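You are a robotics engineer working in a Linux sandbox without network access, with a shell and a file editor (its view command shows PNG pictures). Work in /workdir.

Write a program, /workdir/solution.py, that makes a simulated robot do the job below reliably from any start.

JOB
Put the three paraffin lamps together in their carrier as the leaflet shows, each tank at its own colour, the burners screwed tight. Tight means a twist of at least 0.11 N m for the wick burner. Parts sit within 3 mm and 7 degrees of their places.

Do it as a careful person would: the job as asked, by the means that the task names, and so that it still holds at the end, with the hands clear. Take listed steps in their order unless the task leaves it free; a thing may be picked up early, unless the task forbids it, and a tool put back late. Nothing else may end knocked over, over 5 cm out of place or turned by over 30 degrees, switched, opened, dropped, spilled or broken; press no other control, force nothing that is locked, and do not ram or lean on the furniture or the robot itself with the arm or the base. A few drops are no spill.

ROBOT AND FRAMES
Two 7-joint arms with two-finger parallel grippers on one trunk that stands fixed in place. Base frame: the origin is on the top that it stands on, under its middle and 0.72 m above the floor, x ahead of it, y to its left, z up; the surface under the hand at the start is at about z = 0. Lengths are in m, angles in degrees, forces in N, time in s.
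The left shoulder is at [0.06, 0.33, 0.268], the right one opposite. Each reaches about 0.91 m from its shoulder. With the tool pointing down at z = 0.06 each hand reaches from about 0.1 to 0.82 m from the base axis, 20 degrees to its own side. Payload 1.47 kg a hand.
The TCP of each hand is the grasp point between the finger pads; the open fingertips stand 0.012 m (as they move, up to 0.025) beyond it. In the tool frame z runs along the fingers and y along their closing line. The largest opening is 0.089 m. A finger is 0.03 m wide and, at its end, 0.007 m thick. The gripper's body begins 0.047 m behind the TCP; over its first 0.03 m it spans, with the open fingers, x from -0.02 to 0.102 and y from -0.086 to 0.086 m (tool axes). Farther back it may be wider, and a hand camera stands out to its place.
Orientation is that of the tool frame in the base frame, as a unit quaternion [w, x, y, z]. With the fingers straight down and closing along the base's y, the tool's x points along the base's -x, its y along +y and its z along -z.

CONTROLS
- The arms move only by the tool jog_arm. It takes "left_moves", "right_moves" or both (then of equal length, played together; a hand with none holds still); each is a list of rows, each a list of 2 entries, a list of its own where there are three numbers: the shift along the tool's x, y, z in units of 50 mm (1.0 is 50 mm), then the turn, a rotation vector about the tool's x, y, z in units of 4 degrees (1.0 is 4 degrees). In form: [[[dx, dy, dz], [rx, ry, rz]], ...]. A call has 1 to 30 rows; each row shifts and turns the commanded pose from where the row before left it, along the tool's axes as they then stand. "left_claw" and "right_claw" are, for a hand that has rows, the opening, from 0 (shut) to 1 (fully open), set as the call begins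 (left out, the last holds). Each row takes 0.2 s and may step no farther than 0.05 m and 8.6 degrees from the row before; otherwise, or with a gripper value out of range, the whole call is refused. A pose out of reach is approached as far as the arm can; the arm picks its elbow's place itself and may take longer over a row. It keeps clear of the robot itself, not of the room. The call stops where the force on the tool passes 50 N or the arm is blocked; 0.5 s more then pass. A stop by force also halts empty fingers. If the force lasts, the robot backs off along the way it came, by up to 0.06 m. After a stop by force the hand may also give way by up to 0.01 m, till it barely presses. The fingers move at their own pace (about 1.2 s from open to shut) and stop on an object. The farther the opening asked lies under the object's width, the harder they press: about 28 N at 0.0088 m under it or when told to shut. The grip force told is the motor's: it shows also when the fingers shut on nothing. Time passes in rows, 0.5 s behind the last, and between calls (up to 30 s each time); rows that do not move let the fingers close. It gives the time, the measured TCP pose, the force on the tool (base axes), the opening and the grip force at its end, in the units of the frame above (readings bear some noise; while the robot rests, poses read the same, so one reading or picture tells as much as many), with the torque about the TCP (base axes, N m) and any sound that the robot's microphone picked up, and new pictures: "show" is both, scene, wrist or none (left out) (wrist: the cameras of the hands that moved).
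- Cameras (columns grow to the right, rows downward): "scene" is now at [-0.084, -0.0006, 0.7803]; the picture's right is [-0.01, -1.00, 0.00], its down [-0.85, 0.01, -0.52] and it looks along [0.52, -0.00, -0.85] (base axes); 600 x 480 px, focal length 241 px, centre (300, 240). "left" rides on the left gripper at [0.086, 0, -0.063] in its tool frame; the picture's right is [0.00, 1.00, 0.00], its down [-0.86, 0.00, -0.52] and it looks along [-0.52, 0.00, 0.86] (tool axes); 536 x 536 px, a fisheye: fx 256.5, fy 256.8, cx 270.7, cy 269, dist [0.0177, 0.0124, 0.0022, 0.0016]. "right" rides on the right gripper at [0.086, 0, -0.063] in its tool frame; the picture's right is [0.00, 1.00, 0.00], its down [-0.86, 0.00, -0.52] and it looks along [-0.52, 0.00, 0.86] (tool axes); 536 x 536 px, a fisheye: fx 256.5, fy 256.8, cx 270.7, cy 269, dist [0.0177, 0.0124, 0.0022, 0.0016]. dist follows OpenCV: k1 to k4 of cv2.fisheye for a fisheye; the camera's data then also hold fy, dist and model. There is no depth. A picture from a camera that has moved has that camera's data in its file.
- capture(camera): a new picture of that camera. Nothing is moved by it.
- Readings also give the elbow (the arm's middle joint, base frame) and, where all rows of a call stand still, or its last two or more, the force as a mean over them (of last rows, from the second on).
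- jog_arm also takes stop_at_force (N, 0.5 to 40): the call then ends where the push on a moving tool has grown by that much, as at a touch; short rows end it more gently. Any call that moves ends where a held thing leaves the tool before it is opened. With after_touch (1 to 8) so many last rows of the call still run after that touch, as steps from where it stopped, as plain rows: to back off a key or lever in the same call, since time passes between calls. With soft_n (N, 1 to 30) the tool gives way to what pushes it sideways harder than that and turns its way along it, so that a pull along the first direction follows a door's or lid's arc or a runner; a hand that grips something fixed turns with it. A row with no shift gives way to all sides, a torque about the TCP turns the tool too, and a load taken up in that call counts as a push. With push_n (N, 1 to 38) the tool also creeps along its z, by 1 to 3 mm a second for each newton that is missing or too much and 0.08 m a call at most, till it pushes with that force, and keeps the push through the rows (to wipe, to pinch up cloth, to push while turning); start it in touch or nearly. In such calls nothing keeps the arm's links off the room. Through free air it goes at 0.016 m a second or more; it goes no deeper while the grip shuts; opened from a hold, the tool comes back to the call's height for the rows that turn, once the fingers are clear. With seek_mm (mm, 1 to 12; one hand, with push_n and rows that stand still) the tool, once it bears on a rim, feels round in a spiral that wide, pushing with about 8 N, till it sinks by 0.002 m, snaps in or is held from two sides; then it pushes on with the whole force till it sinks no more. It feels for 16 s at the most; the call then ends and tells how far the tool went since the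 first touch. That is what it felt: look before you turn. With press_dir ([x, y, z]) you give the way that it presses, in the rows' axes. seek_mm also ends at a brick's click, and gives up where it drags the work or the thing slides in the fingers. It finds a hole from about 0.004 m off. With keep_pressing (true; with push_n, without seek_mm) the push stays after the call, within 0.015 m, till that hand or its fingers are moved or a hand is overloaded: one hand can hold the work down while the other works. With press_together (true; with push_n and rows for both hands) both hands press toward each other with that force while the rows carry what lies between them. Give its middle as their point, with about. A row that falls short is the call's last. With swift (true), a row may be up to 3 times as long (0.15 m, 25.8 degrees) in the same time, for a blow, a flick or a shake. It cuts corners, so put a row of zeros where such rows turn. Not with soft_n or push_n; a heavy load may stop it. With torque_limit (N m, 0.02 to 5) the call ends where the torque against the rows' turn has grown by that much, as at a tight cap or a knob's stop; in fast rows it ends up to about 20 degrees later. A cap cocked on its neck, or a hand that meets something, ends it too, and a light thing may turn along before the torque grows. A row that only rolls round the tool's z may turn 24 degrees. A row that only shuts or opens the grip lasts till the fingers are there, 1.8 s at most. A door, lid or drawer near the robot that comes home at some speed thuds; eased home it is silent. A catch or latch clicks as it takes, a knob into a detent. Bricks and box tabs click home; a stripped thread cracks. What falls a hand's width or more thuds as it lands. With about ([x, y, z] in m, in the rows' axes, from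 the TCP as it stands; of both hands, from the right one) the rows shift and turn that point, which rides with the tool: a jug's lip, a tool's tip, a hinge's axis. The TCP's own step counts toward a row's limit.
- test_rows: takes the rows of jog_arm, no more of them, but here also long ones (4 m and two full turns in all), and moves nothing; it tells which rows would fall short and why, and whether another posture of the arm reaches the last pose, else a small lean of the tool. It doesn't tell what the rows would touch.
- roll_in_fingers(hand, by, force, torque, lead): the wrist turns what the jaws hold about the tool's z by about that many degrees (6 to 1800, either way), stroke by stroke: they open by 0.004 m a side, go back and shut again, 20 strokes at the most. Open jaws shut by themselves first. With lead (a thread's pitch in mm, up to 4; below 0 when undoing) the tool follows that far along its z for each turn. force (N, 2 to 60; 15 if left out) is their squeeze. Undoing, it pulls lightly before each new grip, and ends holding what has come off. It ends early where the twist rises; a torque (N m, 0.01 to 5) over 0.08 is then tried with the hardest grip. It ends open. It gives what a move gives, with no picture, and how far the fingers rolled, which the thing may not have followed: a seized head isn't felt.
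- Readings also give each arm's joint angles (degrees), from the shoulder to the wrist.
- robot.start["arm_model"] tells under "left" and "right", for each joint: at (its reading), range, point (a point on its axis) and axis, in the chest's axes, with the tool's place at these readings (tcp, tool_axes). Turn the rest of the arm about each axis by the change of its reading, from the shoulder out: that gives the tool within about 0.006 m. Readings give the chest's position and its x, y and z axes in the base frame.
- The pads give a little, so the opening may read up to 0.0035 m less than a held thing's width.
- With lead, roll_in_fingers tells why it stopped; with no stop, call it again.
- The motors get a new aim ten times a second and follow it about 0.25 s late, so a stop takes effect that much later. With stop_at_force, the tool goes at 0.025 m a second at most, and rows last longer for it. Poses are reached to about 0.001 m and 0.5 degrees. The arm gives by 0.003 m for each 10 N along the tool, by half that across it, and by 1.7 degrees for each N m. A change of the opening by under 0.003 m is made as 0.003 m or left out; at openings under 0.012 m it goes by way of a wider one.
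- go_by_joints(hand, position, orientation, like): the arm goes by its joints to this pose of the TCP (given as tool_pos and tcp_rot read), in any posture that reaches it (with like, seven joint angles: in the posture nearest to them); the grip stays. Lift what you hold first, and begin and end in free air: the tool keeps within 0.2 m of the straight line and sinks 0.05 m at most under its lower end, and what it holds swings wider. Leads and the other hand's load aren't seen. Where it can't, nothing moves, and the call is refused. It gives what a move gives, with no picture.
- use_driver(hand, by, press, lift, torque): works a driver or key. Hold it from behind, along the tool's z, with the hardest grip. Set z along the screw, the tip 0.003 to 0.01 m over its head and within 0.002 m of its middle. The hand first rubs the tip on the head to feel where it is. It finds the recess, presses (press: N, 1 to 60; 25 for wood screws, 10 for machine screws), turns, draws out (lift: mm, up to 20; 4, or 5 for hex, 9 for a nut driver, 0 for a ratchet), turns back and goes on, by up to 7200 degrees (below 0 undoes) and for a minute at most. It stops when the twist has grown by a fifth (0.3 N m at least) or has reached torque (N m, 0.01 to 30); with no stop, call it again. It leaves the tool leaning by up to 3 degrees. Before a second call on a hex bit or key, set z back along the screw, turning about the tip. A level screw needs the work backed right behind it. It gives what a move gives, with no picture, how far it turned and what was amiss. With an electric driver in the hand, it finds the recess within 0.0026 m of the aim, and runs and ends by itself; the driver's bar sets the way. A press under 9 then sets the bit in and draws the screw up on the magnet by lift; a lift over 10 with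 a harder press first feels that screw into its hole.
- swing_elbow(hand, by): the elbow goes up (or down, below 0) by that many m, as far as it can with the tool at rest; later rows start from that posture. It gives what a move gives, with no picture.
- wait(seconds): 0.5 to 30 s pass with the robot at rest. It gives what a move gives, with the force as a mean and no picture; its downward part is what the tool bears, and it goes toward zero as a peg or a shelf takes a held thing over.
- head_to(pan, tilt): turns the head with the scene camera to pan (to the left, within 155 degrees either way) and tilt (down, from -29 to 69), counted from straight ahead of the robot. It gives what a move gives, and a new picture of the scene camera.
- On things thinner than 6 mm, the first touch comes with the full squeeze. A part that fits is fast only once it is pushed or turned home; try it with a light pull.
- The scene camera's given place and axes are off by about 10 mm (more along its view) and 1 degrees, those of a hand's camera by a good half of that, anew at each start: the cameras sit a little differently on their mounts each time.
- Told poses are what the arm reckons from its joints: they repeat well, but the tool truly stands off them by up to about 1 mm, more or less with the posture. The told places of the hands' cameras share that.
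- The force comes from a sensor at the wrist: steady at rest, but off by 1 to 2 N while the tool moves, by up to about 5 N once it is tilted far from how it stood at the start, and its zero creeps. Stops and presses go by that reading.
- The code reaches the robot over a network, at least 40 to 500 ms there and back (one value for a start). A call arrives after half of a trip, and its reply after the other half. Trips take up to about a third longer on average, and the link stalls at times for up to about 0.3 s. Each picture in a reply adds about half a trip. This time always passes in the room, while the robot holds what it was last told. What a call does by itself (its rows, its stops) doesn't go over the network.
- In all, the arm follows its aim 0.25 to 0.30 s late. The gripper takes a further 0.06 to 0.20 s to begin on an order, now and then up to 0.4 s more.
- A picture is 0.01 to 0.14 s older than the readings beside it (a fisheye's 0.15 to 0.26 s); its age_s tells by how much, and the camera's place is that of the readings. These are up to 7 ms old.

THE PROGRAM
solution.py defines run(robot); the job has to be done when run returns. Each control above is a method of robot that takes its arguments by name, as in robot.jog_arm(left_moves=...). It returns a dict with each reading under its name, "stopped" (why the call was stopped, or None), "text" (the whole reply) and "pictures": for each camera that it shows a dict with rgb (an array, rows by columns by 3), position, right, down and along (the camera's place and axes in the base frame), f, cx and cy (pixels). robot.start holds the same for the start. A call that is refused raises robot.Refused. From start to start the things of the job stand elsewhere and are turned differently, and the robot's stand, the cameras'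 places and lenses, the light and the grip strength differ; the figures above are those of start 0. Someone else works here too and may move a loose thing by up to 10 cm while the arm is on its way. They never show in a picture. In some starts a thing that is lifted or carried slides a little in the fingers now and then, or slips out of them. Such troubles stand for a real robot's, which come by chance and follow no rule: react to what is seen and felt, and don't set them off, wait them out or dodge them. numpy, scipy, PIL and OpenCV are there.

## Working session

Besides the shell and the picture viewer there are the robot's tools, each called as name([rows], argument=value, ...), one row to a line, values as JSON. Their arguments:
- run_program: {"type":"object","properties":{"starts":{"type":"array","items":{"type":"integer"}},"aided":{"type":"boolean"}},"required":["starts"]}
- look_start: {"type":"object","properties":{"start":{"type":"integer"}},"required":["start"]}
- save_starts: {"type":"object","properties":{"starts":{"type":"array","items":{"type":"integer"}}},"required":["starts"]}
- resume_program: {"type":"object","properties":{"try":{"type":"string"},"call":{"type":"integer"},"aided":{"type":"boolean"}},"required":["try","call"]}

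Start 0 reads:
clock: 0.0
left_tool_pos: [0.3682, 0.1324, 0.332]
left_tcp_rot: [0.0, 0.0, 1.0, 0.0]
left_contact_force: [0.0, 0.0, 0.0]
left_ft_torque: [0.0, 0.0, 0.0]
left_gripper_width: 0.0887
left_finger_force: 0.1
left_joint angles: [61.2, -24.1, -22.9, 121.3, -9.2, 81.3, -138.4]
left_elbow: [0.0421, 0.4059, 0.5549]
right_tool_pos: [0.3769, -0.268, 0.3061]
right_tcp_rot: [0.0, 0.0, 1.0, 0.0]
right_contact_force: [0.0, 0.0, 0.0]
right_ft_torque: [0.0, 0.0, 0.0]
right_gripper_width: 0.0887
right_finger_force: 0.1
right_joint angles: [71.7, -46.3, -42.0, 130.5, -29.0, 87.7, -138.8]
right_elbow: [0.0351, -0.5169, 0.499]
chest position: [0.0, 0.0001, 0.268]
chest axes: [[1.0, -0.0002, 0.0], [0.0002, 1.0, 0.0], [0.0, 0.0, 1.0]]
head pan, tilt: [-0.5, 58.6]
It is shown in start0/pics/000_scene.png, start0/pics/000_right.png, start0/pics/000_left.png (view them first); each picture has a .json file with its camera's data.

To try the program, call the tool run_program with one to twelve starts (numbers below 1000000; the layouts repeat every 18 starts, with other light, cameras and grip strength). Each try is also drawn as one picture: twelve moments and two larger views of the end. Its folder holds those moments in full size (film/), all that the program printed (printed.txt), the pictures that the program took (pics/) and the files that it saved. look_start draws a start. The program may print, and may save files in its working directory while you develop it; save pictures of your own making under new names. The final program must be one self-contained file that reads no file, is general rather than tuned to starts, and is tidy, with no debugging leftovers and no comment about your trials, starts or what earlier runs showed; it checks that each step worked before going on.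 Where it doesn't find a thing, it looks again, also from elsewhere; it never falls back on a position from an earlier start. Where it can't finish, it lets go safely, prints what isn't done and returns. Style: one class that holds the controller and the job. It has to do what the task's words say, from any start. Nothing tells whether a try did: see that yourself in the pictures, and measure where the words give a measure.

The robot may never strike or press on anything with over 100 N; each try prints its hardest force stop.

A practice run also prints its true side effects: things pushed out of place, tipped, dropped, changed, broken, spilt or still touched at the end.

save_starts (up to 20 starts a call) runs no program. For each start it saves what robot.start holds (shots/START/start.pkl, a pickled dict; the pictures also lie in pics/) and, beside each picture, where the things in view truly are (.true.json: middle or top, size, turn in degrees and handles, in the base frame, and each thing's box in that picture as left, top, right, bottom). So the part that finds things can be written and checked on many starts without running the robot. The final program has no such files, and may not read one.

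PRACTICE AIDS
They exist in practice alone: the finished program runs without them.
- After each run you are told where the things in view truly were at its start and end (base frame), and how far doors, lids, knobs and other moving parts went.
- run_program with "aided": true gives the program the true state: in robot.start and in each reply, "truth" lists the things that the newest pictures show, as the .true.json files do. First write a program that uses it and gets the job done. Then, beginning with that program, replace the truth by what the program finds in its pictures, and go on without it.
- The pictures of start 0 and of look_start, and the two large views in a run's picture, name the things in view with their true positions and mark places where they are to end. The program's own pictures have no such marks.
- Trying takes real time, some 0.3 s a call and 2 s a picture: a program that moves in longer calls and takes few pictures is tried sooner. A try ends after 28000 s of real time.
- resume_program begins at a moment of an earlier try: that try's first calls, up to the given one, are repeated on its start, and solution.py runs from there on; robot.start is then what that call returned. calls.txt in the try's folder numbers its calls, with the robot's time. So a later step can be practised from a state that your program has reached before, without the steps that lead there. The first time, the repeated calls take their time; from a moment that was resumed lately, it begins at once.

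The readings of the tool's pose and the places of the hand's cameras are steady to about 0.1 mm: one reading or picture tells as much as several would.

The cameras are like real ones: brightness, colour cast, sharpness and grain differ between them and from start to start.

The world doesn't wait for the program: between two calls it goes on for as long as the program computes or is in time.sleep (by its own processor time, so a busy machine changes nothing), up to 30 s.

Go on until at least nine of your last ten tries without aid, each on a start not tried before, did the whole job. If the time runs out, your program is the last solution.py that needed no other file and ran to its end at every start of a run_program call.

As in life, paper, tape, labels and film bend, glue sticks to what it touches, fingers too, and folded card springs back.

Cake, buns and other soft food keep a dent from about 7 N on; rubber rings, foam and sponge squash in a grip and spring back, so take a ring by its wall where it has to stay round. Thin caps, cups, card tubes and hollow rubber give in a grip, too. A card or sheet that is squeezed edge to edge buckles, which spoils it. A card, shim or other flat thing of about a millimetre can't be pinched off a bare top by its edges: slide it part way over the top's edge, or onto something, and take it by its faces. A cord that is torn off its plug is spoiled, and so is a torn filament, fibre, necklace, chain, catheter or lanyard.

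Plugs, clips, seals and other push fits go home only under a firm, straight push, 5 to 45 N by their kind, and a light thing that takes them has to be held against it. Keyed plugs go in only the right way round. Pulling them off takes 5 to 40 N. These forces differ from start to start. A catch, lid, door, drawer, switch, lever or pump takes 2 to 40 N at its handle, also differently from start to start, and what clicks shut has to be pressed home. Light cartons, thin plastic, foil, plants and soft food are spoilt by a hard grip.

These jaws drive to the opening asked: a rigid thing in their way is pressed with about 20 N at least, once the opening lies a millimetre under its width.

```bash
cd /workdir; ls -laR . | head -50; cat start0/pics/*.json
```

```text
.:
total 16
drwxr-xr-x  4 agent agent 4096 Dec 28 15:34 .
drwxr-xr-x 22 root  root  4096 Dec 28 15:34 ..
drwxr-xr-x  2 agent agent 4096 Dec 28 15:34 pics
drwxr-xr-x  3 agent agent 4096 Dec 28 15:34 start0

./pics:
total 8
drwxr-xr-x 2 agent agent 4096 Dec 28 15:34 .
drwxr-xr-x 4 agent agent 4096 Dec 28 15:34 ..

./start0:
total 12
drwxr-xr-x 3 agent agent 4096 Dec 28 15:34 .
drwxr-xr-x 4 agent agent 4096 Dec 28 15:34 ..
drwxr-xr-x 2 agent agent 4096 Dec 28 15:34 pics

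./start0/pics:
total 1260
drwxr-xr-x 2 agent agent   4096 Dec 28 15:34 .
drwxr-xr-x 3 agent agent   4096 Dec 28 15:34 ..
-rw-r--r-- 1 agent agent    272 Jan  1  1970 000_left.json
-rw-r--r-- 1 agent agent 418431 Jan  1  1970 000_left.png
-rw-r--r-- 1 agent agent    273 Jan  1  1970 000_right.json
-rw-r--r-- 1 agent agent 420370 Jan  1  1970 000_right.png
-rw-r--r-- 1 agent agent    196 Jan  1  1970 000_scene.json
-rw-r--r-- 1 agent agent 424907 Jan  1  1970 000_scene.png
{"position": [0.2821, 0.1325, 0.3952], "right": [0.0012, 1.0, -0.0006], "down": [0.8557, -0.0007, 0.5174], "along": [0.5174, -0.0011, -0.8557], "f": 256.5, "cx": 270.7, "cy": 269.0, "fy": 256.8, "dist": [0.0177, 0.0124, 0.0022, 0.0016], "model": "fisheye", "age_s": 0.204}{"position": [0.2902, -0.2681, 0.3691], "right": [0.0014, 1.0, -0.0001], "down": [0.8551, -0.0011, 0.5185], "along": [0.5185, -0.0008, -0.8551], "f": 256.5, "cx": 270.7, "cy": 269.0, "fy": 256.8, "dist": [0.0177, 0.0124, 0.0022, 0.0016], "model": "fisheye", "age_s": 0.188}{"position": [-0.084, -0.0006, 0.7803], "right": [-0.009, -1.0, 0.0], "down": [-0.8537, 0.0077, -0.5207], "along": [0.5207, -0.0047, -0.8537], "f": 241.1, "cx": 300.0, "cy": 240.0, "age_s": 0.041}
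```

View /workdir/start0/pics/000_scene.png

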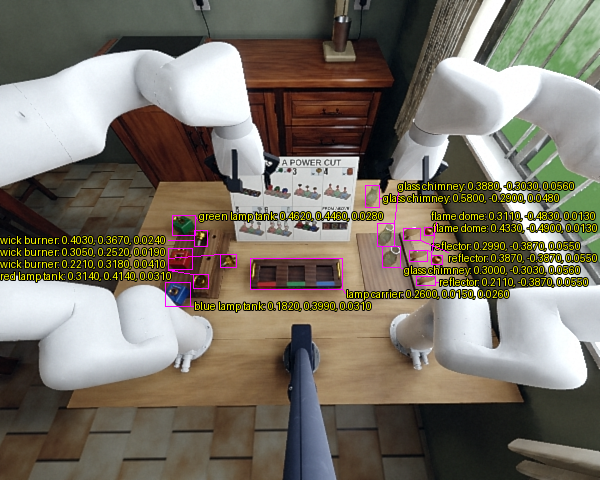

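View /workdir/start0/pics/000_right.png

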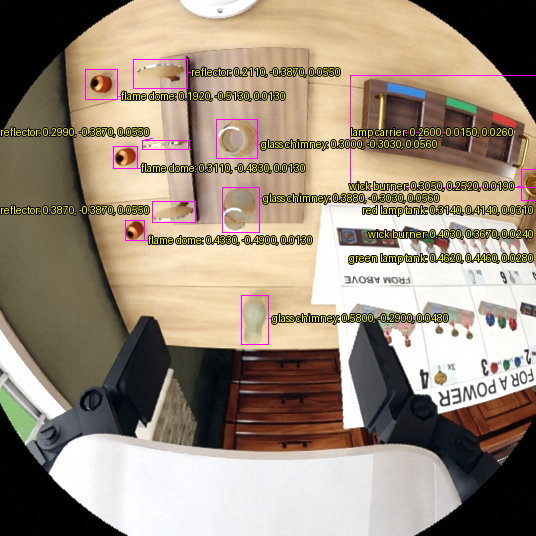

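View /workdir/start0/pics/000_left.png

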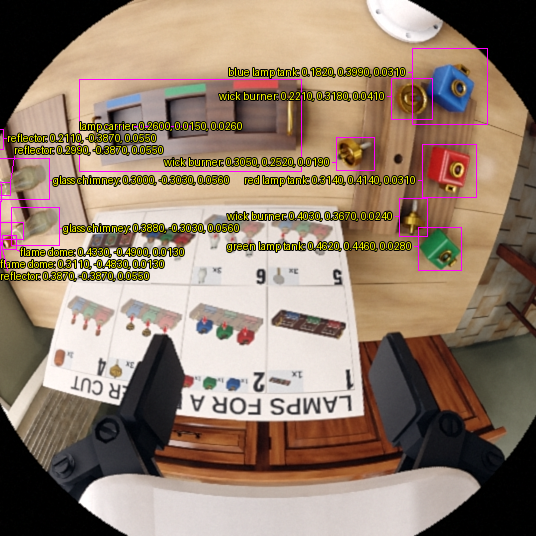

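save_starts(starts=[0,1,2,3,4,5,6,7,8,9,10,11,12,13,14,15,16,17])

```text
shots/0: start.pkl, pics/000_scene.true.json, pics/000_right.true.json, pics/000_left.true.json
shots/1: start.pkl, pics/000_scene.true.json, pics/000_right.true.json, pics/000_left.true.json
shots/2: start.pkl, pics/000_scene.true.json, pics/000_right.true.json, pics/000_left.true.json
shots/3: start.pkl, pics/000_scene.true.json, pics/000_right.true.json, pics/000_left.true.json
shots/4: start.pkl, pics/000_scene.true.json, pics/000_right.true.json, pics/000_left.true.json
shots/5: start.pkl, pics/000_scene.true.json, pics/000_right.true.json, pics/000_left.true.json
shots/6: start.pkl, pics/000_scene.true.json, pics/000_right.true.json, pics/000_left.true.json
shots/7: start.pkl, pics/000_scene.true.json, pics/000_right.true.json, pics/000_left.true.json
shots/8: start.pkl, pics/000_scene.true.json, pics/000_right.true.json, pics/000_left.true.json
shots/9: start.pkl, pics/000_scene.true.json, pics/000_right.true.json, pics/000_left.true.json
shots/10: start.pkl, pics/000_scene.true.json, pics/000_right.true.json, pics/000_left.true.json
shots/11: start.pkl, pics/000_scene.true.json, pics/000_right.true.json, pics/000_left.true.json
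shots/12: start.pkl, pics/000_scene.true.json, pics/000_right.true.json, pics/000_left.true.json
shots/13: start.pkl, pics/000_scene.true.json, pics/000_right.true.json, pics/000_left.true.json
shots/14: start.pkl, pics/000_scene.true.json, pics/000_right.true.json, pics/000_left.true.json
shots/15: start.pkl, pics/000_scene.true.json, pics/000_right.true.json, pics/000_left.true.json
shots/16: start.pkl, pics/000_scene.true.json, pics/000_right.true.json, pics/000_left.true.json
shots/17: start.pkl, pics/000_scene.true.json, pics/000_right.true.json, pics/000_left.true.json
```

look_start(start=1)

```text
clock: 0.0
left_tool_pos: [0.4608, 0.0475, 0.2687]
left_tcp_rot: [-0.001, 0.0, 1.0, 0.0]
left_contact_force: [0.0, 0.0, 0.0]
left_ft_torque: [0.0, 0.0, 0.0]
left_gripper_width: 0.0888
left_finger_force: 0.1
left_joint angles: [29.4, 2.7, 5.9, 107.1, -0.3, 70.3, -144.6]
left_elbow: [0.115, 0.2928, 0.5581]
right_tool_pos: [0.4719, -0.45, 0.2903]
right_tcp_rot: [0.0, 0.001, 1.0, 0.001]
right_contact_force: [0.0, 0.0, 0.0]
right_ft_torque: [0.0, 0.0, 0.0]
right_gripper_width: 0.0888
right_finger_force: 0.1
right_joint angles: [-63.2, -13.3, 42.5, 116.8, 9.4, 73.3, 155.9]
right_elbow: [0.0779, -0.2871, 0.5617]
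chest position: [0.0, 0.0, 0.2681]
chest axes: [[1.0, -0.0002, 0.0], [0.0002, 1.0, 0.0], [0.0, 0.0, 1.0]]
head pan, tilt: [-9.3, 60.1]
pictures: runs/002_start1/pics/000_scene.png, runs/002_start1/pics/000_right.png, runs/002_start1/pics/000_left.png
```

```bash
cd /workdir; ls . shots/0 shots/0/pics runs/*; cat shots/0/pics/000_scene.true.json; echo; python3 -c "
import pickle
d=pickle.load(open('shots/0/start.pkl','rb'))
for k,v in d.items():
    if k=='pictures':
        for c,p in v.items(): print(c,{a:(b.shape if a=='rgb' else b) for a,b in p.items()})
    else: print(k,repr(v)[:3000])
"; nproc; free -g; python3 -V; pip list 2>/dev/null
```

```text
.:
pics
runs
shots
start0

runs/002_start1:
pics

shots/0:
pics
start.pkl

shots/0/pics:
000_left.json
000_left.png
000_left.true.json
000_right.json
000_right.png
000_right.true.json
000_scene.json
000_scene.png
000_scene.true.json
{"time_s": 0.0, "things": [{"name": "lamp carrier", "centre": [0.26, 0.015, 0.026], "size": [0.3, 0.1, 0.052], "yaw": -90.0, "tilt": 0, "foot_top_z": [0.0, 0.052], "box": [250, 258, 342, 289]}, {"name": "red lamp tank", "centre": [0.314, 0.414, 0.031], "size": [0.054, 0.064, 0.046], "yaw": -92.0, "tilt": 0, "foot_top_z": [0.008, 0.054], "box": [168, 248, 192, 269]}, {"name": "flame dome", "centre": [0.192, -0.513, 0.013], "size": [0.027, 0.027, 0.025], "yaw": -21.0, "tilt": 0, "foot_top_z": [0.0, 0.025]}, {"name": "glass chimney", "centre": [0.58, -0.29, 0.048], "size": [0.048, 0.046, 0.096], "yaw": 160.0, "tilt": 0, "foot_top_z": [0.0, 0.096], "box": [365, 185, 379, 207]}, {"name": "reflector", "centre": [0.211, -0.387, 0.055], "size": [0.054, 0.003, 0.093], "yaw": -90.0, "tilt": 1, "foot_top_z": [0.008, 0.101], "box": [416, 276, 435, 285]}, {"name": "green lamp tank", "centre": [0.462, 0.446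, 0.028], "size": [0.054, 0.064, 0.046], "yaw": -31.0, "tilt": 10, "foot_top_z": [-0.001, 0.057], "box": [172, 215, 195, 235]}, {"name": "flame dome", "centre": [0.433, -0.49, 0.013], "size": [0.027, 0.027, 0.025], "yaw": 162.0, "tilt": 0, "foot_top_z": [0.0, 0.025], "box": [424, 227, 433, 235]}, {"name": "glass chimney", "centre": [0.3, -0.303, 0.056], "size": [0.048, 0.046, 0.096], "yaw": -90.0, "tilt": 0, "foot_top_z": [0.008, 0.104], "box": [382, 246, 400, 267]}, {"name": "reflector", "centre": [0.299, -0.387, 0.055], "size": [0.054, 0.003, 0.093], "yaw": -90.0, "tilt": 1, "foot_top_z": [0.008, 0.101], "box": [409, 250, 427, 261]}, {"name": "blue lamp tank", "centre": [0.182, 0.399, 0.031], "size": [0.054, 0.064, 0.046], "yaw": 72.0, "tilt": 0, "foot_top_z": [0.008, 0.054], "box": [165, 282, 190, 306]}, {"name": "flame dome", "centre": [0.311, -0.483, 0.013], "size": [0.027, 0.027, 0.025], "yaw": 126.0, "tilt": 0, "foot_top_z": [0.0, 0.025], "box": [431, 255, 442, 264]}, {"name": "glass chimney", "centre": [0.388, -0.303, 0.056], "size": [0.048, 0.046, 0.096], "yaw": -90.0, "tilt": 0, "foot_top_z": [0.008, 0.104], "box": [377, 223, 394, 246]}, {"name": "reflector", "centre": [0.387, -0.387, 0.055], "size": [0.054, 0.003, 0.093], "yaw": -90.0, "tilt": 1, "foot_top_z": [0.008, 0.101], "box": [403, 228, 420, 240]}, {"name": "wick burner", "centre": [0.221, 0.318, 0.041], "size": [0.043, 0.043, 0.06], "yaw": -92.0, "tilt": 0, "foot_top_z": [0.011, 0.071], "box": [193, 274, 208, 288]}, {"name": "wick burner", "centre": [0.305, 0.252, 0.019], "size": [0.043, 0.043, 0.06], "yaw": 115.0, "tilt": 74, "foot_top_z": [-0.01, 0.048], "box": [220, 254, 236, 267]}, {"name": "wick burner", "centre": [0.403, 0.367, 0.024], "size": [0.043, 0.043, 0.06], "yaw": 145.0, "tilt": 62, "foot_top_z":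 [-0.012, 0.061], "box": [194, 230, 207, 246]}]}
stopped None
text 'clock: 0.0\nleft_tool_pos: [0.3682, 0.1324, 0.332]\nleft_tcp_rot: [0.0, 0.0, 1.0, 0.0]\nleft_contact_force: [0.0, 0.0, 0.0]\nleft_ft_torque: [0.0, 0.0, 0.0]\nleft_gripper_width: 0.0887\nleft_finger_force: 0.1\nleft_joint angles: [61.2, -24.1, -22.9, 121.3, -9.2, 81.3, -138.4]\nleft_elbow: [0.0421, 0.4059, 0.5549]\nright_tool_pos: [0.3769, -0.268, 0.3061]\nright_tcp_rot: [0.0, 0.0, 1.0, 0.0]\nright_contact_force: [0.0, 0.0, 0.0]\nright_ft_torque: [0.0, 0.0, 0.0]\nright_gripper_width: 0.0887\nright_finger_force: 0.1\nright_joint angles: [71.7, -46.3, -42.0, 130.5, -29.0, 87.7, -138.8]\nright_elbow: [0.0351, -0.5169, 0.499]\nchest position: [0.0, 0.0001, 0.268]\nchest axes: [[1.0, -0.0002, 0.0], [0.0002, 1.0, 0.0], [0.0, 0.0, 1.0]]\nhead pan, tilt: [-0.5, 58.6]'
clock 0.0
left_tool_pos [0.3682, 0.1324, 0.332]
left_tcp_rot [0.0, 0.0, 1.0, 0.0]
left_contact_force [0.0, 0.0, 0.0]
left_ft_torque [0.0, 0.0, 0.0]
left_gripper_width 0.0887
left_finger_force 0.1
left_joint angles [61.2, -24.1, -22.9, 121.3, -9.2, 81.3, -138.4]
left_elbow [0.0421, 0.4059, 0.5549]
right_tool_pos [0.3769, -0.268, 0.3061]
right_tcp_rot [0.0, 0.0, 1.0, 0.0]
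right_contact_force [0.0, 0.0, 0.0]
right_ft_torque [0.0, 0.0, 0.0]
right_gripper_width 0.0887
right_finger_force 0.1
right_joint angles [71.7, -46.3, -42.0, 130.5, -29.0, 87.7, -138.8]
right_elbow [0.0351, -0.5169, 0.499]
chest position [0.0, 0.0001, 0.268]
chest axes [[1.0, -0.0002, 0.0], [0.0002, 1.0, 0.0], [0.0, 0.0, 1.0]]
head pan, tilt [-0.5, 58.6]
scene {'position': array([-8.400e-02, -6.000e-04,  7.803e-01]), 'right': array([-0.009, -1.   ,  0.   ]), 'down': array([-0.8537,  0.0077, -0.5207]), 'along': array([ 0.5207, -0.0047, -0.8537]), 'f': 241.1, 'cx': 300.0, 'cy': 240.0, 'age_s': 0.041, 'rgb': (480, 600, 3)}
right {'position': array([ 0.2902, -0.2681,  0.3691]), 'right': array([ 1.4e-03,  1.0e+00, -1.0e-04]), 'down': array([ 0.8551, -0.0011,  0.5185]), 'along': array([ 5.185e-01, -8.000e-04, -8.551e-01]), 'f': 256.5, 'cx': 270.7, 'cy': 269.0, 'fy': 256.8, 'dist': array([0.0177, 0.0124, 0.0022, 0.0016]), 'model': 'fisheye', 'age_s': 0.188, 'rgb': (536, 536, 3)}
left {'position': array([0.2821, 0.1325, 0.3952]), 'right': array([ 1.2e-03,  1.0e+00, -6.0e-04]), 'down': array([ 8.557e-01, -7.000e-04,  5.174e-01]), 'along': array([ 0.5174, -0.0011, -0.8557]), 'f': 256.5, 'cx': 270.7, 'cy': 269.0, 'fy': 256.8, 'dist': array([0.0177, 0.0124, 0.0022, 0.0016]), 'model': 'fisheye', 'age_s': 0.204, 'rgb': (536, 536, 3)}
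arm_model {'left': {'at': [61.21, -24.14, -22.85, 121.28, -9.24, 81.27, -138.44], 'range': [[-175.0, 175.0], [-116.0, 118.0], [-175.0, 175.0], [-3.0, 181.0], [-175.0, 175.0], [-95.0, 178.0], [-175.0, 175.0]], 'point': [[0.06, 0.33, 0.0], [0.06, 0.33, 0.0], [0.0023, 0.435, 0.2674], [0.0414, 0.4061, 0.2872], [0.3116, 0.1831, 0.3109], [0.3116, 0.1831, 0.3109], [0.3684, 0.1326, 0.2139]], 'axis': [[0.0, 0.0, -1.0], [0.8764, 0.4816, 0.0], [0.197, -0.3584, -0.9125], [0.6369, 0.7544, -0.1588], [-0.7393, 0.6561, 0.1516], [0.6637, 0.748, -0.0001], [0.0, 0.0002, 1.0]], 'slides': [False, False, False, False, False, False, False], 'tcp': [0.3684, 0.1326, 0.0641], 'tool_axes': [[-1.0, 0.0005, 0.0], [0.0005, 1.0, -0.0002], [0.0, -0.0002, -1.0]]}, 'right': {'at': [71.74, -46.35, -41.96, 130.5, -28.98, 87.71, -138.83], 'range': [[-175.0, 175.0], [-116.0, 118.0], [-175.0, 175.0], [-3.0, 181.0], [-175.0, 175.0], [-95.0, 178.0], [-175.0, 175.0]], 'point': [[0.06, -0.33, 0.0], [0.06, -0.33, 0.0], [-0.0064, -0.5313, 0.2023], [0.0354, -0.5167, 0.2305], [0.3197, -0.318, 0.2849], [0.3197, -0.318, 0.2849], [0.377, -0.268, 0.1879]], 'axis': [[0.0, 0.0, 1.0], [-0.9496, 0.3134, 0.0], [-0.2267, -0.6871, 0.6903], [-0.5615, 0.6713, 0.4838], [0.7524, 0.6576, -0.0392], [-0.6581, 0.753, -0.0004], [0.0008, 0.0002, -1.0]], 'slides': [False, False, False, False, False, False, False], 'tcp': [0.3772, -0.268, 0.0381], 'tool_axes': [[-1.0, 0.0003, -0.0008], [0.0003, 1.0, 0.0002], [0.0008, 0.0002, -1.0]]}}
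2
               total        used        free      shared  buff/cache   available
Mem:               3           0           3           0           0           3
Swap:              0           0           0
Python 3.13.15
```

View /workdir/runs/002_start1/pics/000_scene.png

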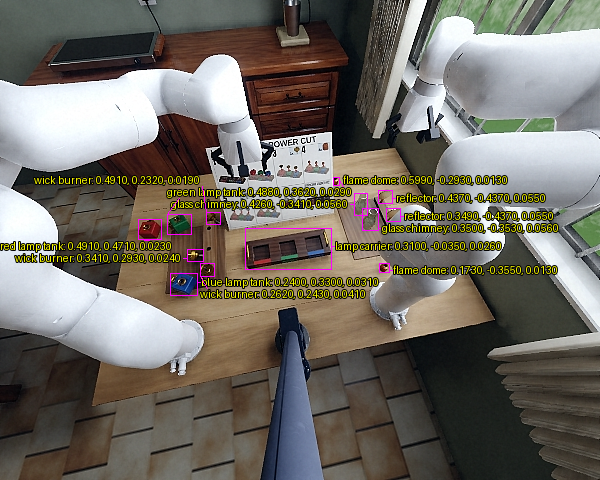

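```bash
cd /workdir; mkdir -p dev view; cat > dev/truth.py <<'E'
import json,glob
def things(s):
    out=[]
    for c in ('scene','left','right'):
        for t in json.load(open(f'/workdir/shots/{s}/pics/000_{c}.true.json'))['things']:
            if not any(o['name']==t['name'] and o['centre']==t['centre'] for o in out): out.append(t)
    return sorted(out,key=lambda t:(t['name'],t['centre'][0]))
if __name__=='__main__':
    import pickle
    for s in range(18):
        d=pickle.load(open(f'/workdir/shots/{s}/start.pkl','rb'))
        print('==',s,d['left_tool_pos'],d['right_tool_pos'],d['head pan, tilt'])
        for t in things(s):
            print('  ',t['name'][:12].ljust(12),t['centre'],t['yaw'],t['tilt'], {k:v for k,v in t.items() if k not in('name','centre','yaw','tilt','box','size','foot_top_z')} or '')
E
python3 dev/truth.py; python3 -c "import cv2,scipy,numpy;print(cv2.__version__,scipy.__version__,numpy.__version__)"; python3 -c "import matplotlib" ; python3 -c "import torch"; which gcc g++ cc
```

```text
== 0 [0.3682, 0.1324, 0.332] [0.3769, -0.268, 0.3061] [-0.5, 58.6]
   blue lamp ta [0.182, 0.399, 0.031] 72.0 0 
   flame dome   [0.192, -0.513, 0.013] -21.0 0 
   flame dome   [0.311, -0.483, 0.013] 126.0 0 
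   flame dome   [0.433, -0.49, 0.013] 162.0 0 
   glass chimne [0.3, -0.303, 0.056] -90.0 0 
   glass chimne [0.388, -0.303, 0.056] -90.0 0 
   glass chimne [0.58, -0.29, 0.048] 160.0 0 
   green lamp t [0.462, 0.446, 0.028] -31.0 10 
   lamp carrier [0.26, 0.015, 0.026] -90.0 0 
   red lamp tan [0.314, 0.414, 0.031] -92.0 0 
   reflector    [0.211, -0.387, 0.055] -90.0 1 
   reflector    [0.299, -0.387, 0.055] -90.0 1 
   reflector    [0.387, -0.387, 0.055] -90.0 1 
   wick burner  [0.221, 0.318, 0.041] -92.0 0 
   wick burner  [0.305, 0.252, 0.019] 115.0 74 
   wick burner  [0.403, 0.367, 0.024] 145.0 62 
== 1 [0.4608, 0.0475, 0.2687] [0.4719, -0.45, 0.2903] [-9.3, 60.1]
   blue lamp ta [0.24, 0.33, 0.031] -28.0 0 
   flame dome   [0.162, -0.457, 0.013] 163.0 0 
   flame dome   [0.173, -0.355, 0.013] 162.0 0 
   flame dome   [0.599, -0.293, 0.013] 150.0 0 
   glass chimne [0.27, -0.568, 0.048] 150.0 0 
   glass chimne [0.35, -0.353, 0.056] -90.0 0 
   glass chimne [0.426, -0.341, 0.056] 165.0 0 
   green lamp t [0.488, 0.362, 0.029] 29.0 11 
   lamp carrier [0.31, -0.035, 0.026] -90.0 0 
   red lamp tan [0.491, 0.471, 0.023] -101.0 0 
   reflector    [0.261, -0.437, 0.055] -90.0 1 
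   reflector    [0.349, -0.437, 0.055] -90.0 1 
   reflector    [0.437, -0.437, 0.055] -90.0 1 
   wick burner  [0.262, 0.243, 0.041] -90.0 0 
   wick burner  [0.341, 0.293, 0.024] 66.0 62 
   wick burner  [0.491, 0.232, 0.019] -129.0 74 
== 2 [0.3849, 0.2565, 0.2982] [0.3598, -0.1536, 0.3349] [3.7, 60.2]
   blue lamp ta [0.288, 0.487, 0.031] 176.0 0 
   flame dome   [0.244, -0.414, 0.013] -11.0 0 
   flame dome   [0.326, -0.127, 0.013] -41.0 0 
   flame dome   [0.4, 0.014, 0.013] 66.0 0 
   glass chimne [0.178, -0.327, 0.048] 64.0 0 
   glass chimne [0.35, -0.253, 0.056] -90.0 0 
   glass chimne [0.442, -0.263, 0.056] -33.0 0 
   green lamp t [0.599, 0.485, 0.023] -67.0 0 
   lamp carrier [0.31, 0.065, 0.026] -90.0 0 
   red lamp tan [0.413, 0.548, 0.023] -132.0 0 
   reflector    [0.261, -0.337, 0.055] -90.0 1 
   reflector    [0.349, -0.337, 0.055] -90.0 1 
   reflector    [0.437, -0.337, 0.055] -90.0 1 
   wick burner  [0.262, 0.343, 0.041] -90.0 0 
   wick burner  [0.389, 0.4, 0.024] 141.0 62 
   wick burner  [0.505, 0.386, 0.016] 75.0 62 
4.12.0 1.16.1 2.3.5Traceback (most recent call last):
  File "/workdir/dev/truth.py", line 12, in <module>
    print('==',s,d['left_tool_pos'],d['right_tool_pos'],d['head pan, tilt'])
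                                                        ~^^^^^^^^^^^^^^^^^^
KeyError: 'head pan, tilt'
Traceback (most recent call last):
  File "<string>", line 1, in <module>
    import matplotlib
ModuleNotFoundError: No module named 'matplotlib'
Traceback (most recent call last):
  File "<string>", line 1, in <module>
    import torch
ModuleNotFoundError: No module named 'torch'
which: no gcc in (/usr/local/sbin:/usr/local/bin:/usr/sbin:/usr/bin:/sbin:/bin)
which: no g++ in (/usr/local/sbin:/usr/local/bin:/usr/sbin:/usr/bin:/sbin:/bin)
which: no cc in (/usr/local/sbin:/usr/local/bin:/usr/sbin:/usr/bin:/sbin:/bin)
```

```bash
cd /workdir; sed -i "s/d\['head pan, tilt'\]/d.get('head pan, tilt')/" dev/truth.py; python3 dev/truth.py | tail -n +52; python3 -c "
import pickle
d=pickle.load(open('shots/3/start.pkl','rb'));print(d['text'])"
```

```text
== 3 [0.3769, 0.2681, 0.3495] [0.38, -0.0943, 0.3268] None
   blue lamp ta [0.206, 0.567, 0.029] 103.0 12 
   flame dome   [0.344, -0.068, 0.013] 166.0 0 
   flame dome   [0.349, 0.038, 0.013] 172.0 0 
   flame dome   [0.465, -0.335, 0.013] 154.0 0 
   glass chimne [0.056, -0.22, 0.048] 139.0 0 
   glass chimne [0.3, -0.203, 0.056] -90.0 0 
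   glass chimne [0.455, -0.404, 0.048] 34.0 0 
   green lamp t [0.449, 0.572, 0.029] 43.0 15 
   lamp carrier [0.26, 0.115, 0.026] -90.0 0 
   red lamp tan [0.322, 0.581, 0.027] -26.0 9 
   reflector    [0.211, -0.287, 0.055] -90.0 1 
   reflector    [0.299, -0.287, 0.055] -90.0 1 
   reflector    [0.387, -0.287, 0.055] -90.0 1 
   wick burner  [0.234, 0.4, 0.041] -89.0 0 
   wick burner  [0.322, 0.401, 0.041] -89.0 0 
   wick burner  [0.492, 0.401, 0.016] 54.0 62 
== 4 [0.3708, 0.1257, 0.3193] [0.4103, -0.215, 0.2974] None
   blue lamp ta [0.246, 0.418, 0.031] -168.0 0 
   flame dome   [0.195, -0.538, 0.013] -89.0 0 
   flame dome   [0.359, -0.075, 0.013] -20.0 0 
   flame dome   [0.569, -0.3, 0.013] 16.0 0 
   glass chimne [0.212, -0.303, 0.056] -90.0 0 
   glass chimne [0.3, -0.303, 0.056] -90.0 0 
   glass chimne [0.499, -0.481, 0.048] 0.0 0 
   green lamp t [0.45, 0.398, 0.031] 17.0 0 
   lamp carrier [0.26, 0.015, 0.026] -90.0 0 
   red lamp tan [0.325, 0.41, 0.031] -92.0 0 
   reflector    [0.211, -0.387, 0.055] -90.0 1 
   reflector    [0.299, -0.387, 0.055] -90.0 1 
   reflector    [0.387, -0.387, 0.055] -90.0 1 
   wick burner  [0.233, 0.314, 0.041] -92.0 0 
   wick burner  [0.321, 0.311, 0.041] -92.0 0 
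   wick burner  [0.348, 0.224, 0.016] 109.0 62 
== 5 [0.3821, 0.2617, 0.2919] [0.3749, -0.1138, 0.3271] [10.9, 62.5]
   blue lamp ta [0.176, 0.523, 0.031] 143.0 0 
   flame dome   [0.2, -0.206, 0.021] 47.0 0 
   flame dome   [0.288, -0.075, 0.013] -10.0 0 
   flame dome   [0.523, -0.222, 0.013] 97.0 0 
   glass chimne [0.217, -0.381, 0.048] -69.0 0 
   glass chimne [0.3, -0.203, 0.056] -90.0 0 
   glass chimne [0.551, -0.317, 0.048] -43.0 0 
   green lamp t [0.397, 0.488, 0.031] -20.0 0 
   lamp carrier [0.26, 0.115, 0.026] -90.0 0 
   red lamp tan [0.285, 0.5, 0.031] -91.0 0 
   reflector    [0.211, -0.287, 0.055] -90.0 1 
   reflector    [0.299, -0.287, 0.055] -90.0 1 
   reflector    [0.387, -0.287, 0.055] -90.0 1 
   wick burner  [0.194, 0.402, 0.041] -91.0 0 
   wick burner  [0.325, 0.341, 0.019] 103.0 74 
   wick burner  [0.37, 0.399, 0.041] -91.0 0 
== 6 [0.3883, -0.0518, 0.2807] [0.1866, -0.7101, 0.2851] None
   blue lamp ta [0.227, 0.328, 0.031] -92.0 0 
   flame dome   [0.201, -0.644, 0.013] -40.0 0 
   flame dome   [0.349, -0.208, 0.013] 168.0 0 
   flame dome   [0.466, -0.598, 0.013] -36.0 0 
   glass chimne [0.119, -0.618, 0.048] -169.0 0 
   glass chimne [0.3, -0.403, 0.056] -90.0 0 
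   glass chimne [0.567, -0.443, 0.048] 47.0 0 
   green lamp t [0.457, 0.313, 0.028] -26.0 11 
   lamp carrier [0.26, -0.085, 0.026] -90.0 0 
   red lamp tan [0.315, 0.325, 0.031] -92.0 0 
   reflector    [0.211, -0.487, 0.055] -90.0 1 
   reflector    [0.299, -0.487, 0.055] -90.0 1 
   reflector    [0.387, -0.487, 0.055] -90.0 1 
   wick burner  [0.223, 0.228, 0.041] -92.0 0 
   wick burner  [0.372, 0.113, 0.016] 11.0 62 
   wick burner  [0.399, 0.222, 0.041] -92.0 0 
== 7 [0.5198, -0.01, 0.2606] [0.4373, -0.4897, 0.2493] [-12.9, 55.7]
   blue lamp ta [0.284, 0.336, 0.031] -170.0 0 
   flame dome   [0.357, -0.582, 0.013] 3.0 0 
   flame dome   [0.395, -0.285, 0.013] 83.0 0 
   flame dome   [0.437, -0.4, 0.021] -130.0 0 
   glass chimne [0.147, -0.593, 0.048] 3.0 0 
   glass chimne [0.35, -0.403, 0.056] -90.0 0 
   glass chimne [0.628, -0.537, 0.048] 27.0 0 
   green lamp t [0.492, 0.35, 0.029] 144.0 13 
   lamp carrier [0.31, -0.085, 0.026] -90.0 0 
   red lamp tan [0.387, 0.425, 0.023] -20.0 0 
   reflector    [0.261, -0.487, 0.055] -90.0 1 
   reflector    [0.349, -0.487, 0.055] -90.0 1 
   reflector    [0.437, -0.487, 0.055] -90.0 1 
   wick burner  [0.262, 0.193, 0.041] -90.0 0 
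   wick burner  [0.35, 0.193, 0.041] -90.0 0 
   wick burner  [0.507, 0.138, 0.016] -32.0 62 
== 8 [0.4615, 0.032, 0.2943] [0.4511, -0.3059, 0.28] [-8.0, 59.7]
   blue lamp ta [0.209, 0.39, 0.031] 92.0 0 
   flame dome   [0.134, -0.459, 0.013] 67.0 0 
   flame dome   [0.2, -0.548, 0.013] -79.0 0 
   flame dome   [0.338, -0.284, 0.021] 57.0 0 
   glass chimne [0.3, -0.353, 0.056] -90.0 0 
   glass chimne [0.53, -0.327, 0.048] 112.0 0 
   glass chimne [0.532, -0.401, 0.048] 100.0 0 
   green lamp t [0.452, 0.343, 0.027] -108.0 10 
   lamp carrier [0.26, -0.035, 0.026] -90.0 0 
   red lamp tan [0.301, 0.343, 0.031] -90.0 0 
   reflector    [0.211, -0.437, 0.055] -90.0 1 
   reflector    [0.299, -0.437, 0.055] -90.0 1 
   reflector    [0.387, -0.437, 0.055] -90.0 1 
   wick burner  [0.184, 0.293, 0.024] 33.0 62 
   wick burner  [0.329, 0.133, 0.016] -170.0 62 
   wick burner  [0.388, 0.243, 0.041] -90.0 0 
== 9 [0.3882, 0.0508, 0.2991] [0.3693, -0.2793, 0.3164] None
   blue lamp ta [0.239, 0.372, 0.031] -54.0 0 
   flame dome   [0.195, -0.408, 0.013] 103.0 0 
   flame dome   [0.399, 0.015, 0.013] -117.0 0 
   flame dome   [0.564, -0.388, 0.013] 49.0 0 
   glass chimne [0.26, -0.524, 0.048] -169.0 0 
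   glass chimne [0.35, -0.353, 0.056] -90.0 0 
   glass chimne [0.378, -0.234, 0.048] -48.0 0 
   green lamp t [0.502, 0.416, 0.026] -75.0 12 
   lamp carrier [0.31, -0.035, 0.026] -90.0 0 
   red lamp tan [0.352, 0.383, 0.031] -81.0 0 
   reflector    [0.261, -0.437, 0.055] -90.0 1 
   reflector    [0.349, -0.437, 0.055] -90.0 1 
   reflector    [0.437, -0.437, 0.055] -90.0 1 
   wick burner  [0.278, 0.27, 0.041] -81.0 0 
   wick burner  [0.425, 0.179, 0.016] -104.0 62 
   wick burner  [0.498, 0.277, 0.019] -116.0 75 
== 10 [0.38, 0.0949, 0.3467] [0.4003, -0.2321, 0.28] [-3.9, 60.7]
   blue lamp ta [0.249, 0.466, 0.03] -125.0 11 
   flame dome   [0.32, -0.476, 0.013] 169.0 0 
   flame dome   [0.41, -0.133, 0.013] 73.0 0 
   flame dome   [0.571, -0.239, 0.013] 138.0 0 
   glass chimne [0.131, -0.491, 0.048] 144.0 0 
   glass chimne [0.35, -0.303, 0.056] -90.0 0 
   glass chimne [0.426, -0.288, 0.056] 178.0 0 
   green lamp t [0.461, 0.416, 0.031] -172.0 0 
   lamp carrier [0.31, 0.015, 0.026] -90.0 0 
   red lamp tan [0.374, 0.43, 0.031] -121.0 0 
   reflector    [0.261, -0.387, 0.055] -90.0 1 
   reflector    [0.349, -0.387, 0.055] -90.0 1 
   reflector    [0.437, -0.387, 0.055] -90.0 1 
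   wick burner  [0.264, 0.305, 0.041] -89.0 0 
   wick burner  [0.379, 0.256, 0.02] -25.0 83 
   wick burner  [0.509, 0.382, 0.016] -157.0 62 
== 11 [0.3818, 0.088, 0.3075] [0.3833, -0.2601, 0.3388] None
   blue lamp ta [0.223, 0.422, 0.031] 158.0 13 
   flame dome   [0.374, -0.572, 0.013] 164.0 0 
   flame dome   [0.414, -0.313, 0.021] 50.0 0 
   flame dome   [0.453, -0.516, 0.013] -34.0 0 
   glass chimne [0.35, -0.353, 0.056] -90.0 0 
   glass chimne [0.523, -0.529, 0.048] 98.0 0 
   glass chimne [0.556, -0.396, 0.048] -73.0 0 
   green lamp t [0.579, 0.273, 0.023] -155.0 0 
   lamp carrier [0.315, -0.037, 0.026] -90.0 0 
   red lamp tan [0.355, 0.441, 0.027] -47.0 8 
   reflector    [0.261, -0.437, 0.055] -90.0 1 
   reflector    [0.349, -0.437, 0.055] -90.0 1 
   reflector    [0.437, -0.437, 0.055] -90.0 1 
   wick burner  [0.24, 0.264, 0.041] -93.0 0 
   wick burner  [0.328, 0.26, 0.041] -93.0 0 
   wick burner  [0.384, 0.313, 0.024] 127.0 62 
== 12 [0.3774, 0.2683, 0.2987] [0.4485, -0.1127, 0.2548] None
   blue lamp ta [0.199, 0.513, 0.031] 31.0 0 
   flame dome   [0.179, -0.404, 0.013] -99.0 0 
   flame dome   [0.265, -0.145, 0.021] -171.0 0 
   flame dome   [0.356, -0.226, 0.021] -127.0 0 
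   glass chimne [0.065, -0.222, 0.048] 175.0 0 
   glass chimne [0.3, -0.203, 0.056] -90.0 0 
   glass chimne [0.555, -0.279, 0.048] -37.0 0 
   green lamp t [0.448, 0.504, 0.028] -22.0 10 
   lamp carrier [0.26, 0.115, 0.026] -90.0 0 
   red lamp tan [0.301, 0.496, 0.031] -90.0 0 
   reflector    [0.211, -0.287, 0.055] -90.0 1 
   reflector    [0.299, -0.287, 0.055] -90.0 1 
   reflector    [0.387, -0.287, 0.055] -90.0 1 
   wick burner  [0.2, 0.443, 0.024] -114.0 62 
   wick burner  [0.294, 0.441, 0.024] -108.0 62 
   wick burner  [0.454, 0.414, 0.016] 75.0 62 
== 13 [0.4856, 0.3308, 0.2475] [0.382, -0.0863, 0.321] None
   blue lamp ta [0.159, 0.555, 0.029] 157.0 12 
   flame dome   [0.266, -0.103, 0.017] -160.0 25 
   flame dome   [0.35, -0.073, 0.013] 175.0 0 
   flame dome   [0.44, -0.145, 0.017] 89.0 22 
   glass chimne [0.3, -0.203, 0.056] -90.0 0 
   glass chimne [0.334, -0.38, 0.048] 125.0 0 
   glass chimne [0.537, -0.214, 0.02] -87.0 98 
   green lamp t [0.413, 0.485, 0.031] 100.0 0 
   lamp carrier [0.26, 0.115, 0.026] -90.0 0 
   red lamp tan [0.299, 0.513, 0.031] -92.0 0 
   reflector    [0.211, -0.287, 0.055] -90.0 1 
   reflector    [0.299, -0.287, 0.055] -90.0 1 
   reflector    [0.387, -0.287, 0.055] -90.0 1 
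   wick burner  [0.207, 0.415, 0.041] -92.0 0 
   wick burner  [0.276, 0.361, 0.019] 169.0 75 
   wick burner  [0.432, 0.369, 0.019] -83.0 75 
== 14 [0.4622, 0.023, 0.3356] [0.4555, -0.3708, 0.2493] None
   blue lamp ta [0.237, 0.336, 0.031] -84.0 0 
   flame dome   [0.184, -0.386, 0.013] -76.0 0 
   flame dome   [0.371, -0.556, 0.013] 122.0 0 
   flame dome   [0.571, -0.363, 0.013] -124.0 0 
   glass chimne [0.35, -0.353, 0.056] -90.0 0 
   glass chimne [0.525, -0.449, 0.048] 126.0 0 
   glass chimne [0.599, -0.529, 0.048] 37.0 0 
   green lamp t [0.49, 0.416, 0.027] 71.0 11 
   lamp carrier [0.31, -0.035, 0.026] -90.0 0 
   red lamp tan [0.358, 0.468, 0.023] 131.0 0 
   reflector    [0.261, -0.437, 0.055] -90.0 1 
   reflector    [0.349, -0.437, 0.055] -90.0 1 
   reflector    [0.437, -0.437, 0.055] -90.0 1 
   wick burner  [0.262, 0.243, 0.041] -90.0 0 
   wick burner  [0.378, 0.293, 0.024] 161.0 62 
   wick burner  [0.492, 0.201, 0.016] -49.0 62 
== 15 [0.4614, -0.0336, 0.2248] [0.0684, -0.7304, 0.3498] None
   blue lamp ta [0.075, 0.178, 0.023] -8.0 0 
   flame dome   [0.141, -0.586, 0.013] 58.0 0 
   flame dome   [0.363, -0.431, 0.021] -110.0 0 
   flame dome   [0.398, -0.706, 0.013] 37.0 0 
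   glass chimne [0.194, -0.674, 0.048] -70.0 0 
   glass chimne [0.3, -0.503, 0.056] -90.0 0 
   glass chimne [0.463, -0.708, 0.048] -15.0 0 
   green lamp t [0.517, 0.169, 0.023] -168.0 0 
   lamp carrier [0.26, -0.185, 0.026] -90.0 0 
   red lamp tan [0.27, 0.241, 0.031] 51.0 0 
   reflector    [0.211, -0.587, 0.055] -90.0 1 
   reflector    [0.299, -0.587, 0.055] -90.0 1 
   reflector    [0.387, -0.587, 0.055] -90.0 1 
   wick burner  [0.212, 0.093, 0.041] -90.0 0 
   wick burner  [0.3, 0.093, 0.041] -90.0 0 
   wick burner  [0.346, 0.139, 0.024] -176.0 62 
== 16 [0.3546, 0.166, 0.3243] [0.3645, -0.1434, 0.3433] [4.7, 58.0]
   blue lamp ta [0.3, 0.519, 0.023] -7.0 0 
   flame dome   [0.318, -0.42, 0.021] 102.0 0 
   flame dome   [0.406, -0.097, 0.013] 106.0 0 
   flame dome   [0.512, -0.374, 0.013] -125.0 0 
   glass chimne [0.343, -0.306, 0.056] -88.0 0 
   glass chimne [0.353, -0.233, 0.056] -34.0 0 
   glass chimne [0.586, -0.367, 0.048] -19.0 0 
   green lamp t [0.457, 0.468, 0.028] 130.0 8 
   lamp carrier [0.31, 0.015, 0.026] -90.0 0 
   red lamp tan [0.311, 0.404, 0.031] -26.0 0 
   reflector    [0.257, -0.394, 0.055] -88.0 1 
   reflector    [0.345, -0.39, 0.055] -88.0 1 
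   reflector    [0.433, -0.387, 0.055] -88.0 1 
   wick burner  [0.244, 0.342, 0.024] -65.0 62 
   wick burner  [0.35, 0.293, 0.041] -90.0 0 
   wick burner  [0.523, 0.346, 0.016] -67.0 62 
== 17 [0.452, 0.1006, 0.2824] [0.3808, -0.2628, 0.3258] [-2.0, 57.8]
   blue lamp ta [0.247, 0.419, 0.028] 165.0 8 
   flame dome   [0.175, -0.45, 0.013] -87.0 0 
   flame dome   [0.289, -0.35, 0.021] -45.0 0 
   flame dome   [0.404, -0.295, 0.021] -42.0 0 
   glass chimne [0.35, -0.353, 0.056] -90.0 0 
   glass chimne [0.399, -0.15, 0.048] -82.0 0 
   glass chimne [0.586, -0.311, 0.021] -67.0 98 
   green lamp t [0.511, 0.333, 0.027] -132.0 8 
   lamp carrier [0.31, -0.035, 0.026] -90.0 0 
   red lamp tan [0.398, 0.412, 0.028] -2.0 16 
   reflector    [0.261, -0.437, 0.055] -90.0 1 
   reflector    [0.349, -0.437, 0.055] -90.0 1 
   reflector    [0.437, -0.437, 0.055] -90.0 1 
   wick burner  [0.24, 0.299, 0.024] 54.0 62 
   wick burner  [0.35, 0.243, 0.041] -90.0 0 
   wick burner  [0.438, 0.243, 0.041] -90.0 0 
clock: 0.0
left_tool_pos: [0.3769, 0.2681, 0.3495]
left_tcp_rot: [0.002, 0.0, 1.0, 0.0]
left_contact_force: [0.0, 0.0, 0.0]
left_ft_torque: [0.0, 0.0, 0.0]
left_gripper_width: 0.0888
left_finger_force: 0.2
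left_joint angles: [82.1, -50.8, -42.8, 122.5, -32.3, 97.9, -133.2]
left_elbow: [0.068, 0.5361, 0.4829]
right_tool_pos: [0.38, -0.0943, 0.3268]
right_tcp_rot: [0.0, 0.0, 1.0, 0.0]
right_contact_force: [0.0, 0.0, 0.0]
right_ft_torque: [0.0, 0.0, 0.0]
right_gripper_width: 0.0888
right_finger_force: 0.1
right_joint angles: [48.3, -16.1, -10.2, 117.1, -2.9, 78.8, -140.9]
right_elbow: [0.046, -0.3601, 0.5639]
chest position: [-0.0001, 0.0002, 0.268]
chest axes: [[1.0, -0.0002, 0.0], [0.0002, 1.0, 0.0], [0.0, 0.0, 1.0]]
```

```bash
cd /workdir; cat > dev/v.py <<'E'
import sys,cv2,numpy as np
# usage: v.py in out scale [x0 y0 x1 y1] [rot]
a=sys.argv
im=cv2.imread(a[1]); s=float(a[3])
if len(a)>=8: x0,y0,x1,y1=map(int,a[4:8]); im=im[y0:y1,x0:x1]
if a[-1]=='rot': im=im[::-1,::-1]
cv2.imwrite(a[2],cv2.resize(im,None,fx=s,fy=s,interpolation=cv2.INTER_CUBIC))
E
python3 dev/v.py shots/0/pics/000_left.png view/a.png 3.5 30 190 380 430 rot
python3 dev/v.py shots/0/pics/000_scene.png view/b.png 4 140 140 470 330
python3 - <<'E'
import cv2,numpy as np
ims=[cv2.imread(f'/workdir/shots/{s}/pics/000_scene.png') for s in range(18)]
for k in range(2):
    rows=[np.hstack(ims[k*9+r*3:k*9+r*3+3]) for r in range(3)]
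    cv2.imwrite(f'/workdir/view/sheet{k}.png',np.vstack(rows))
E
```

```text
(no output)
```

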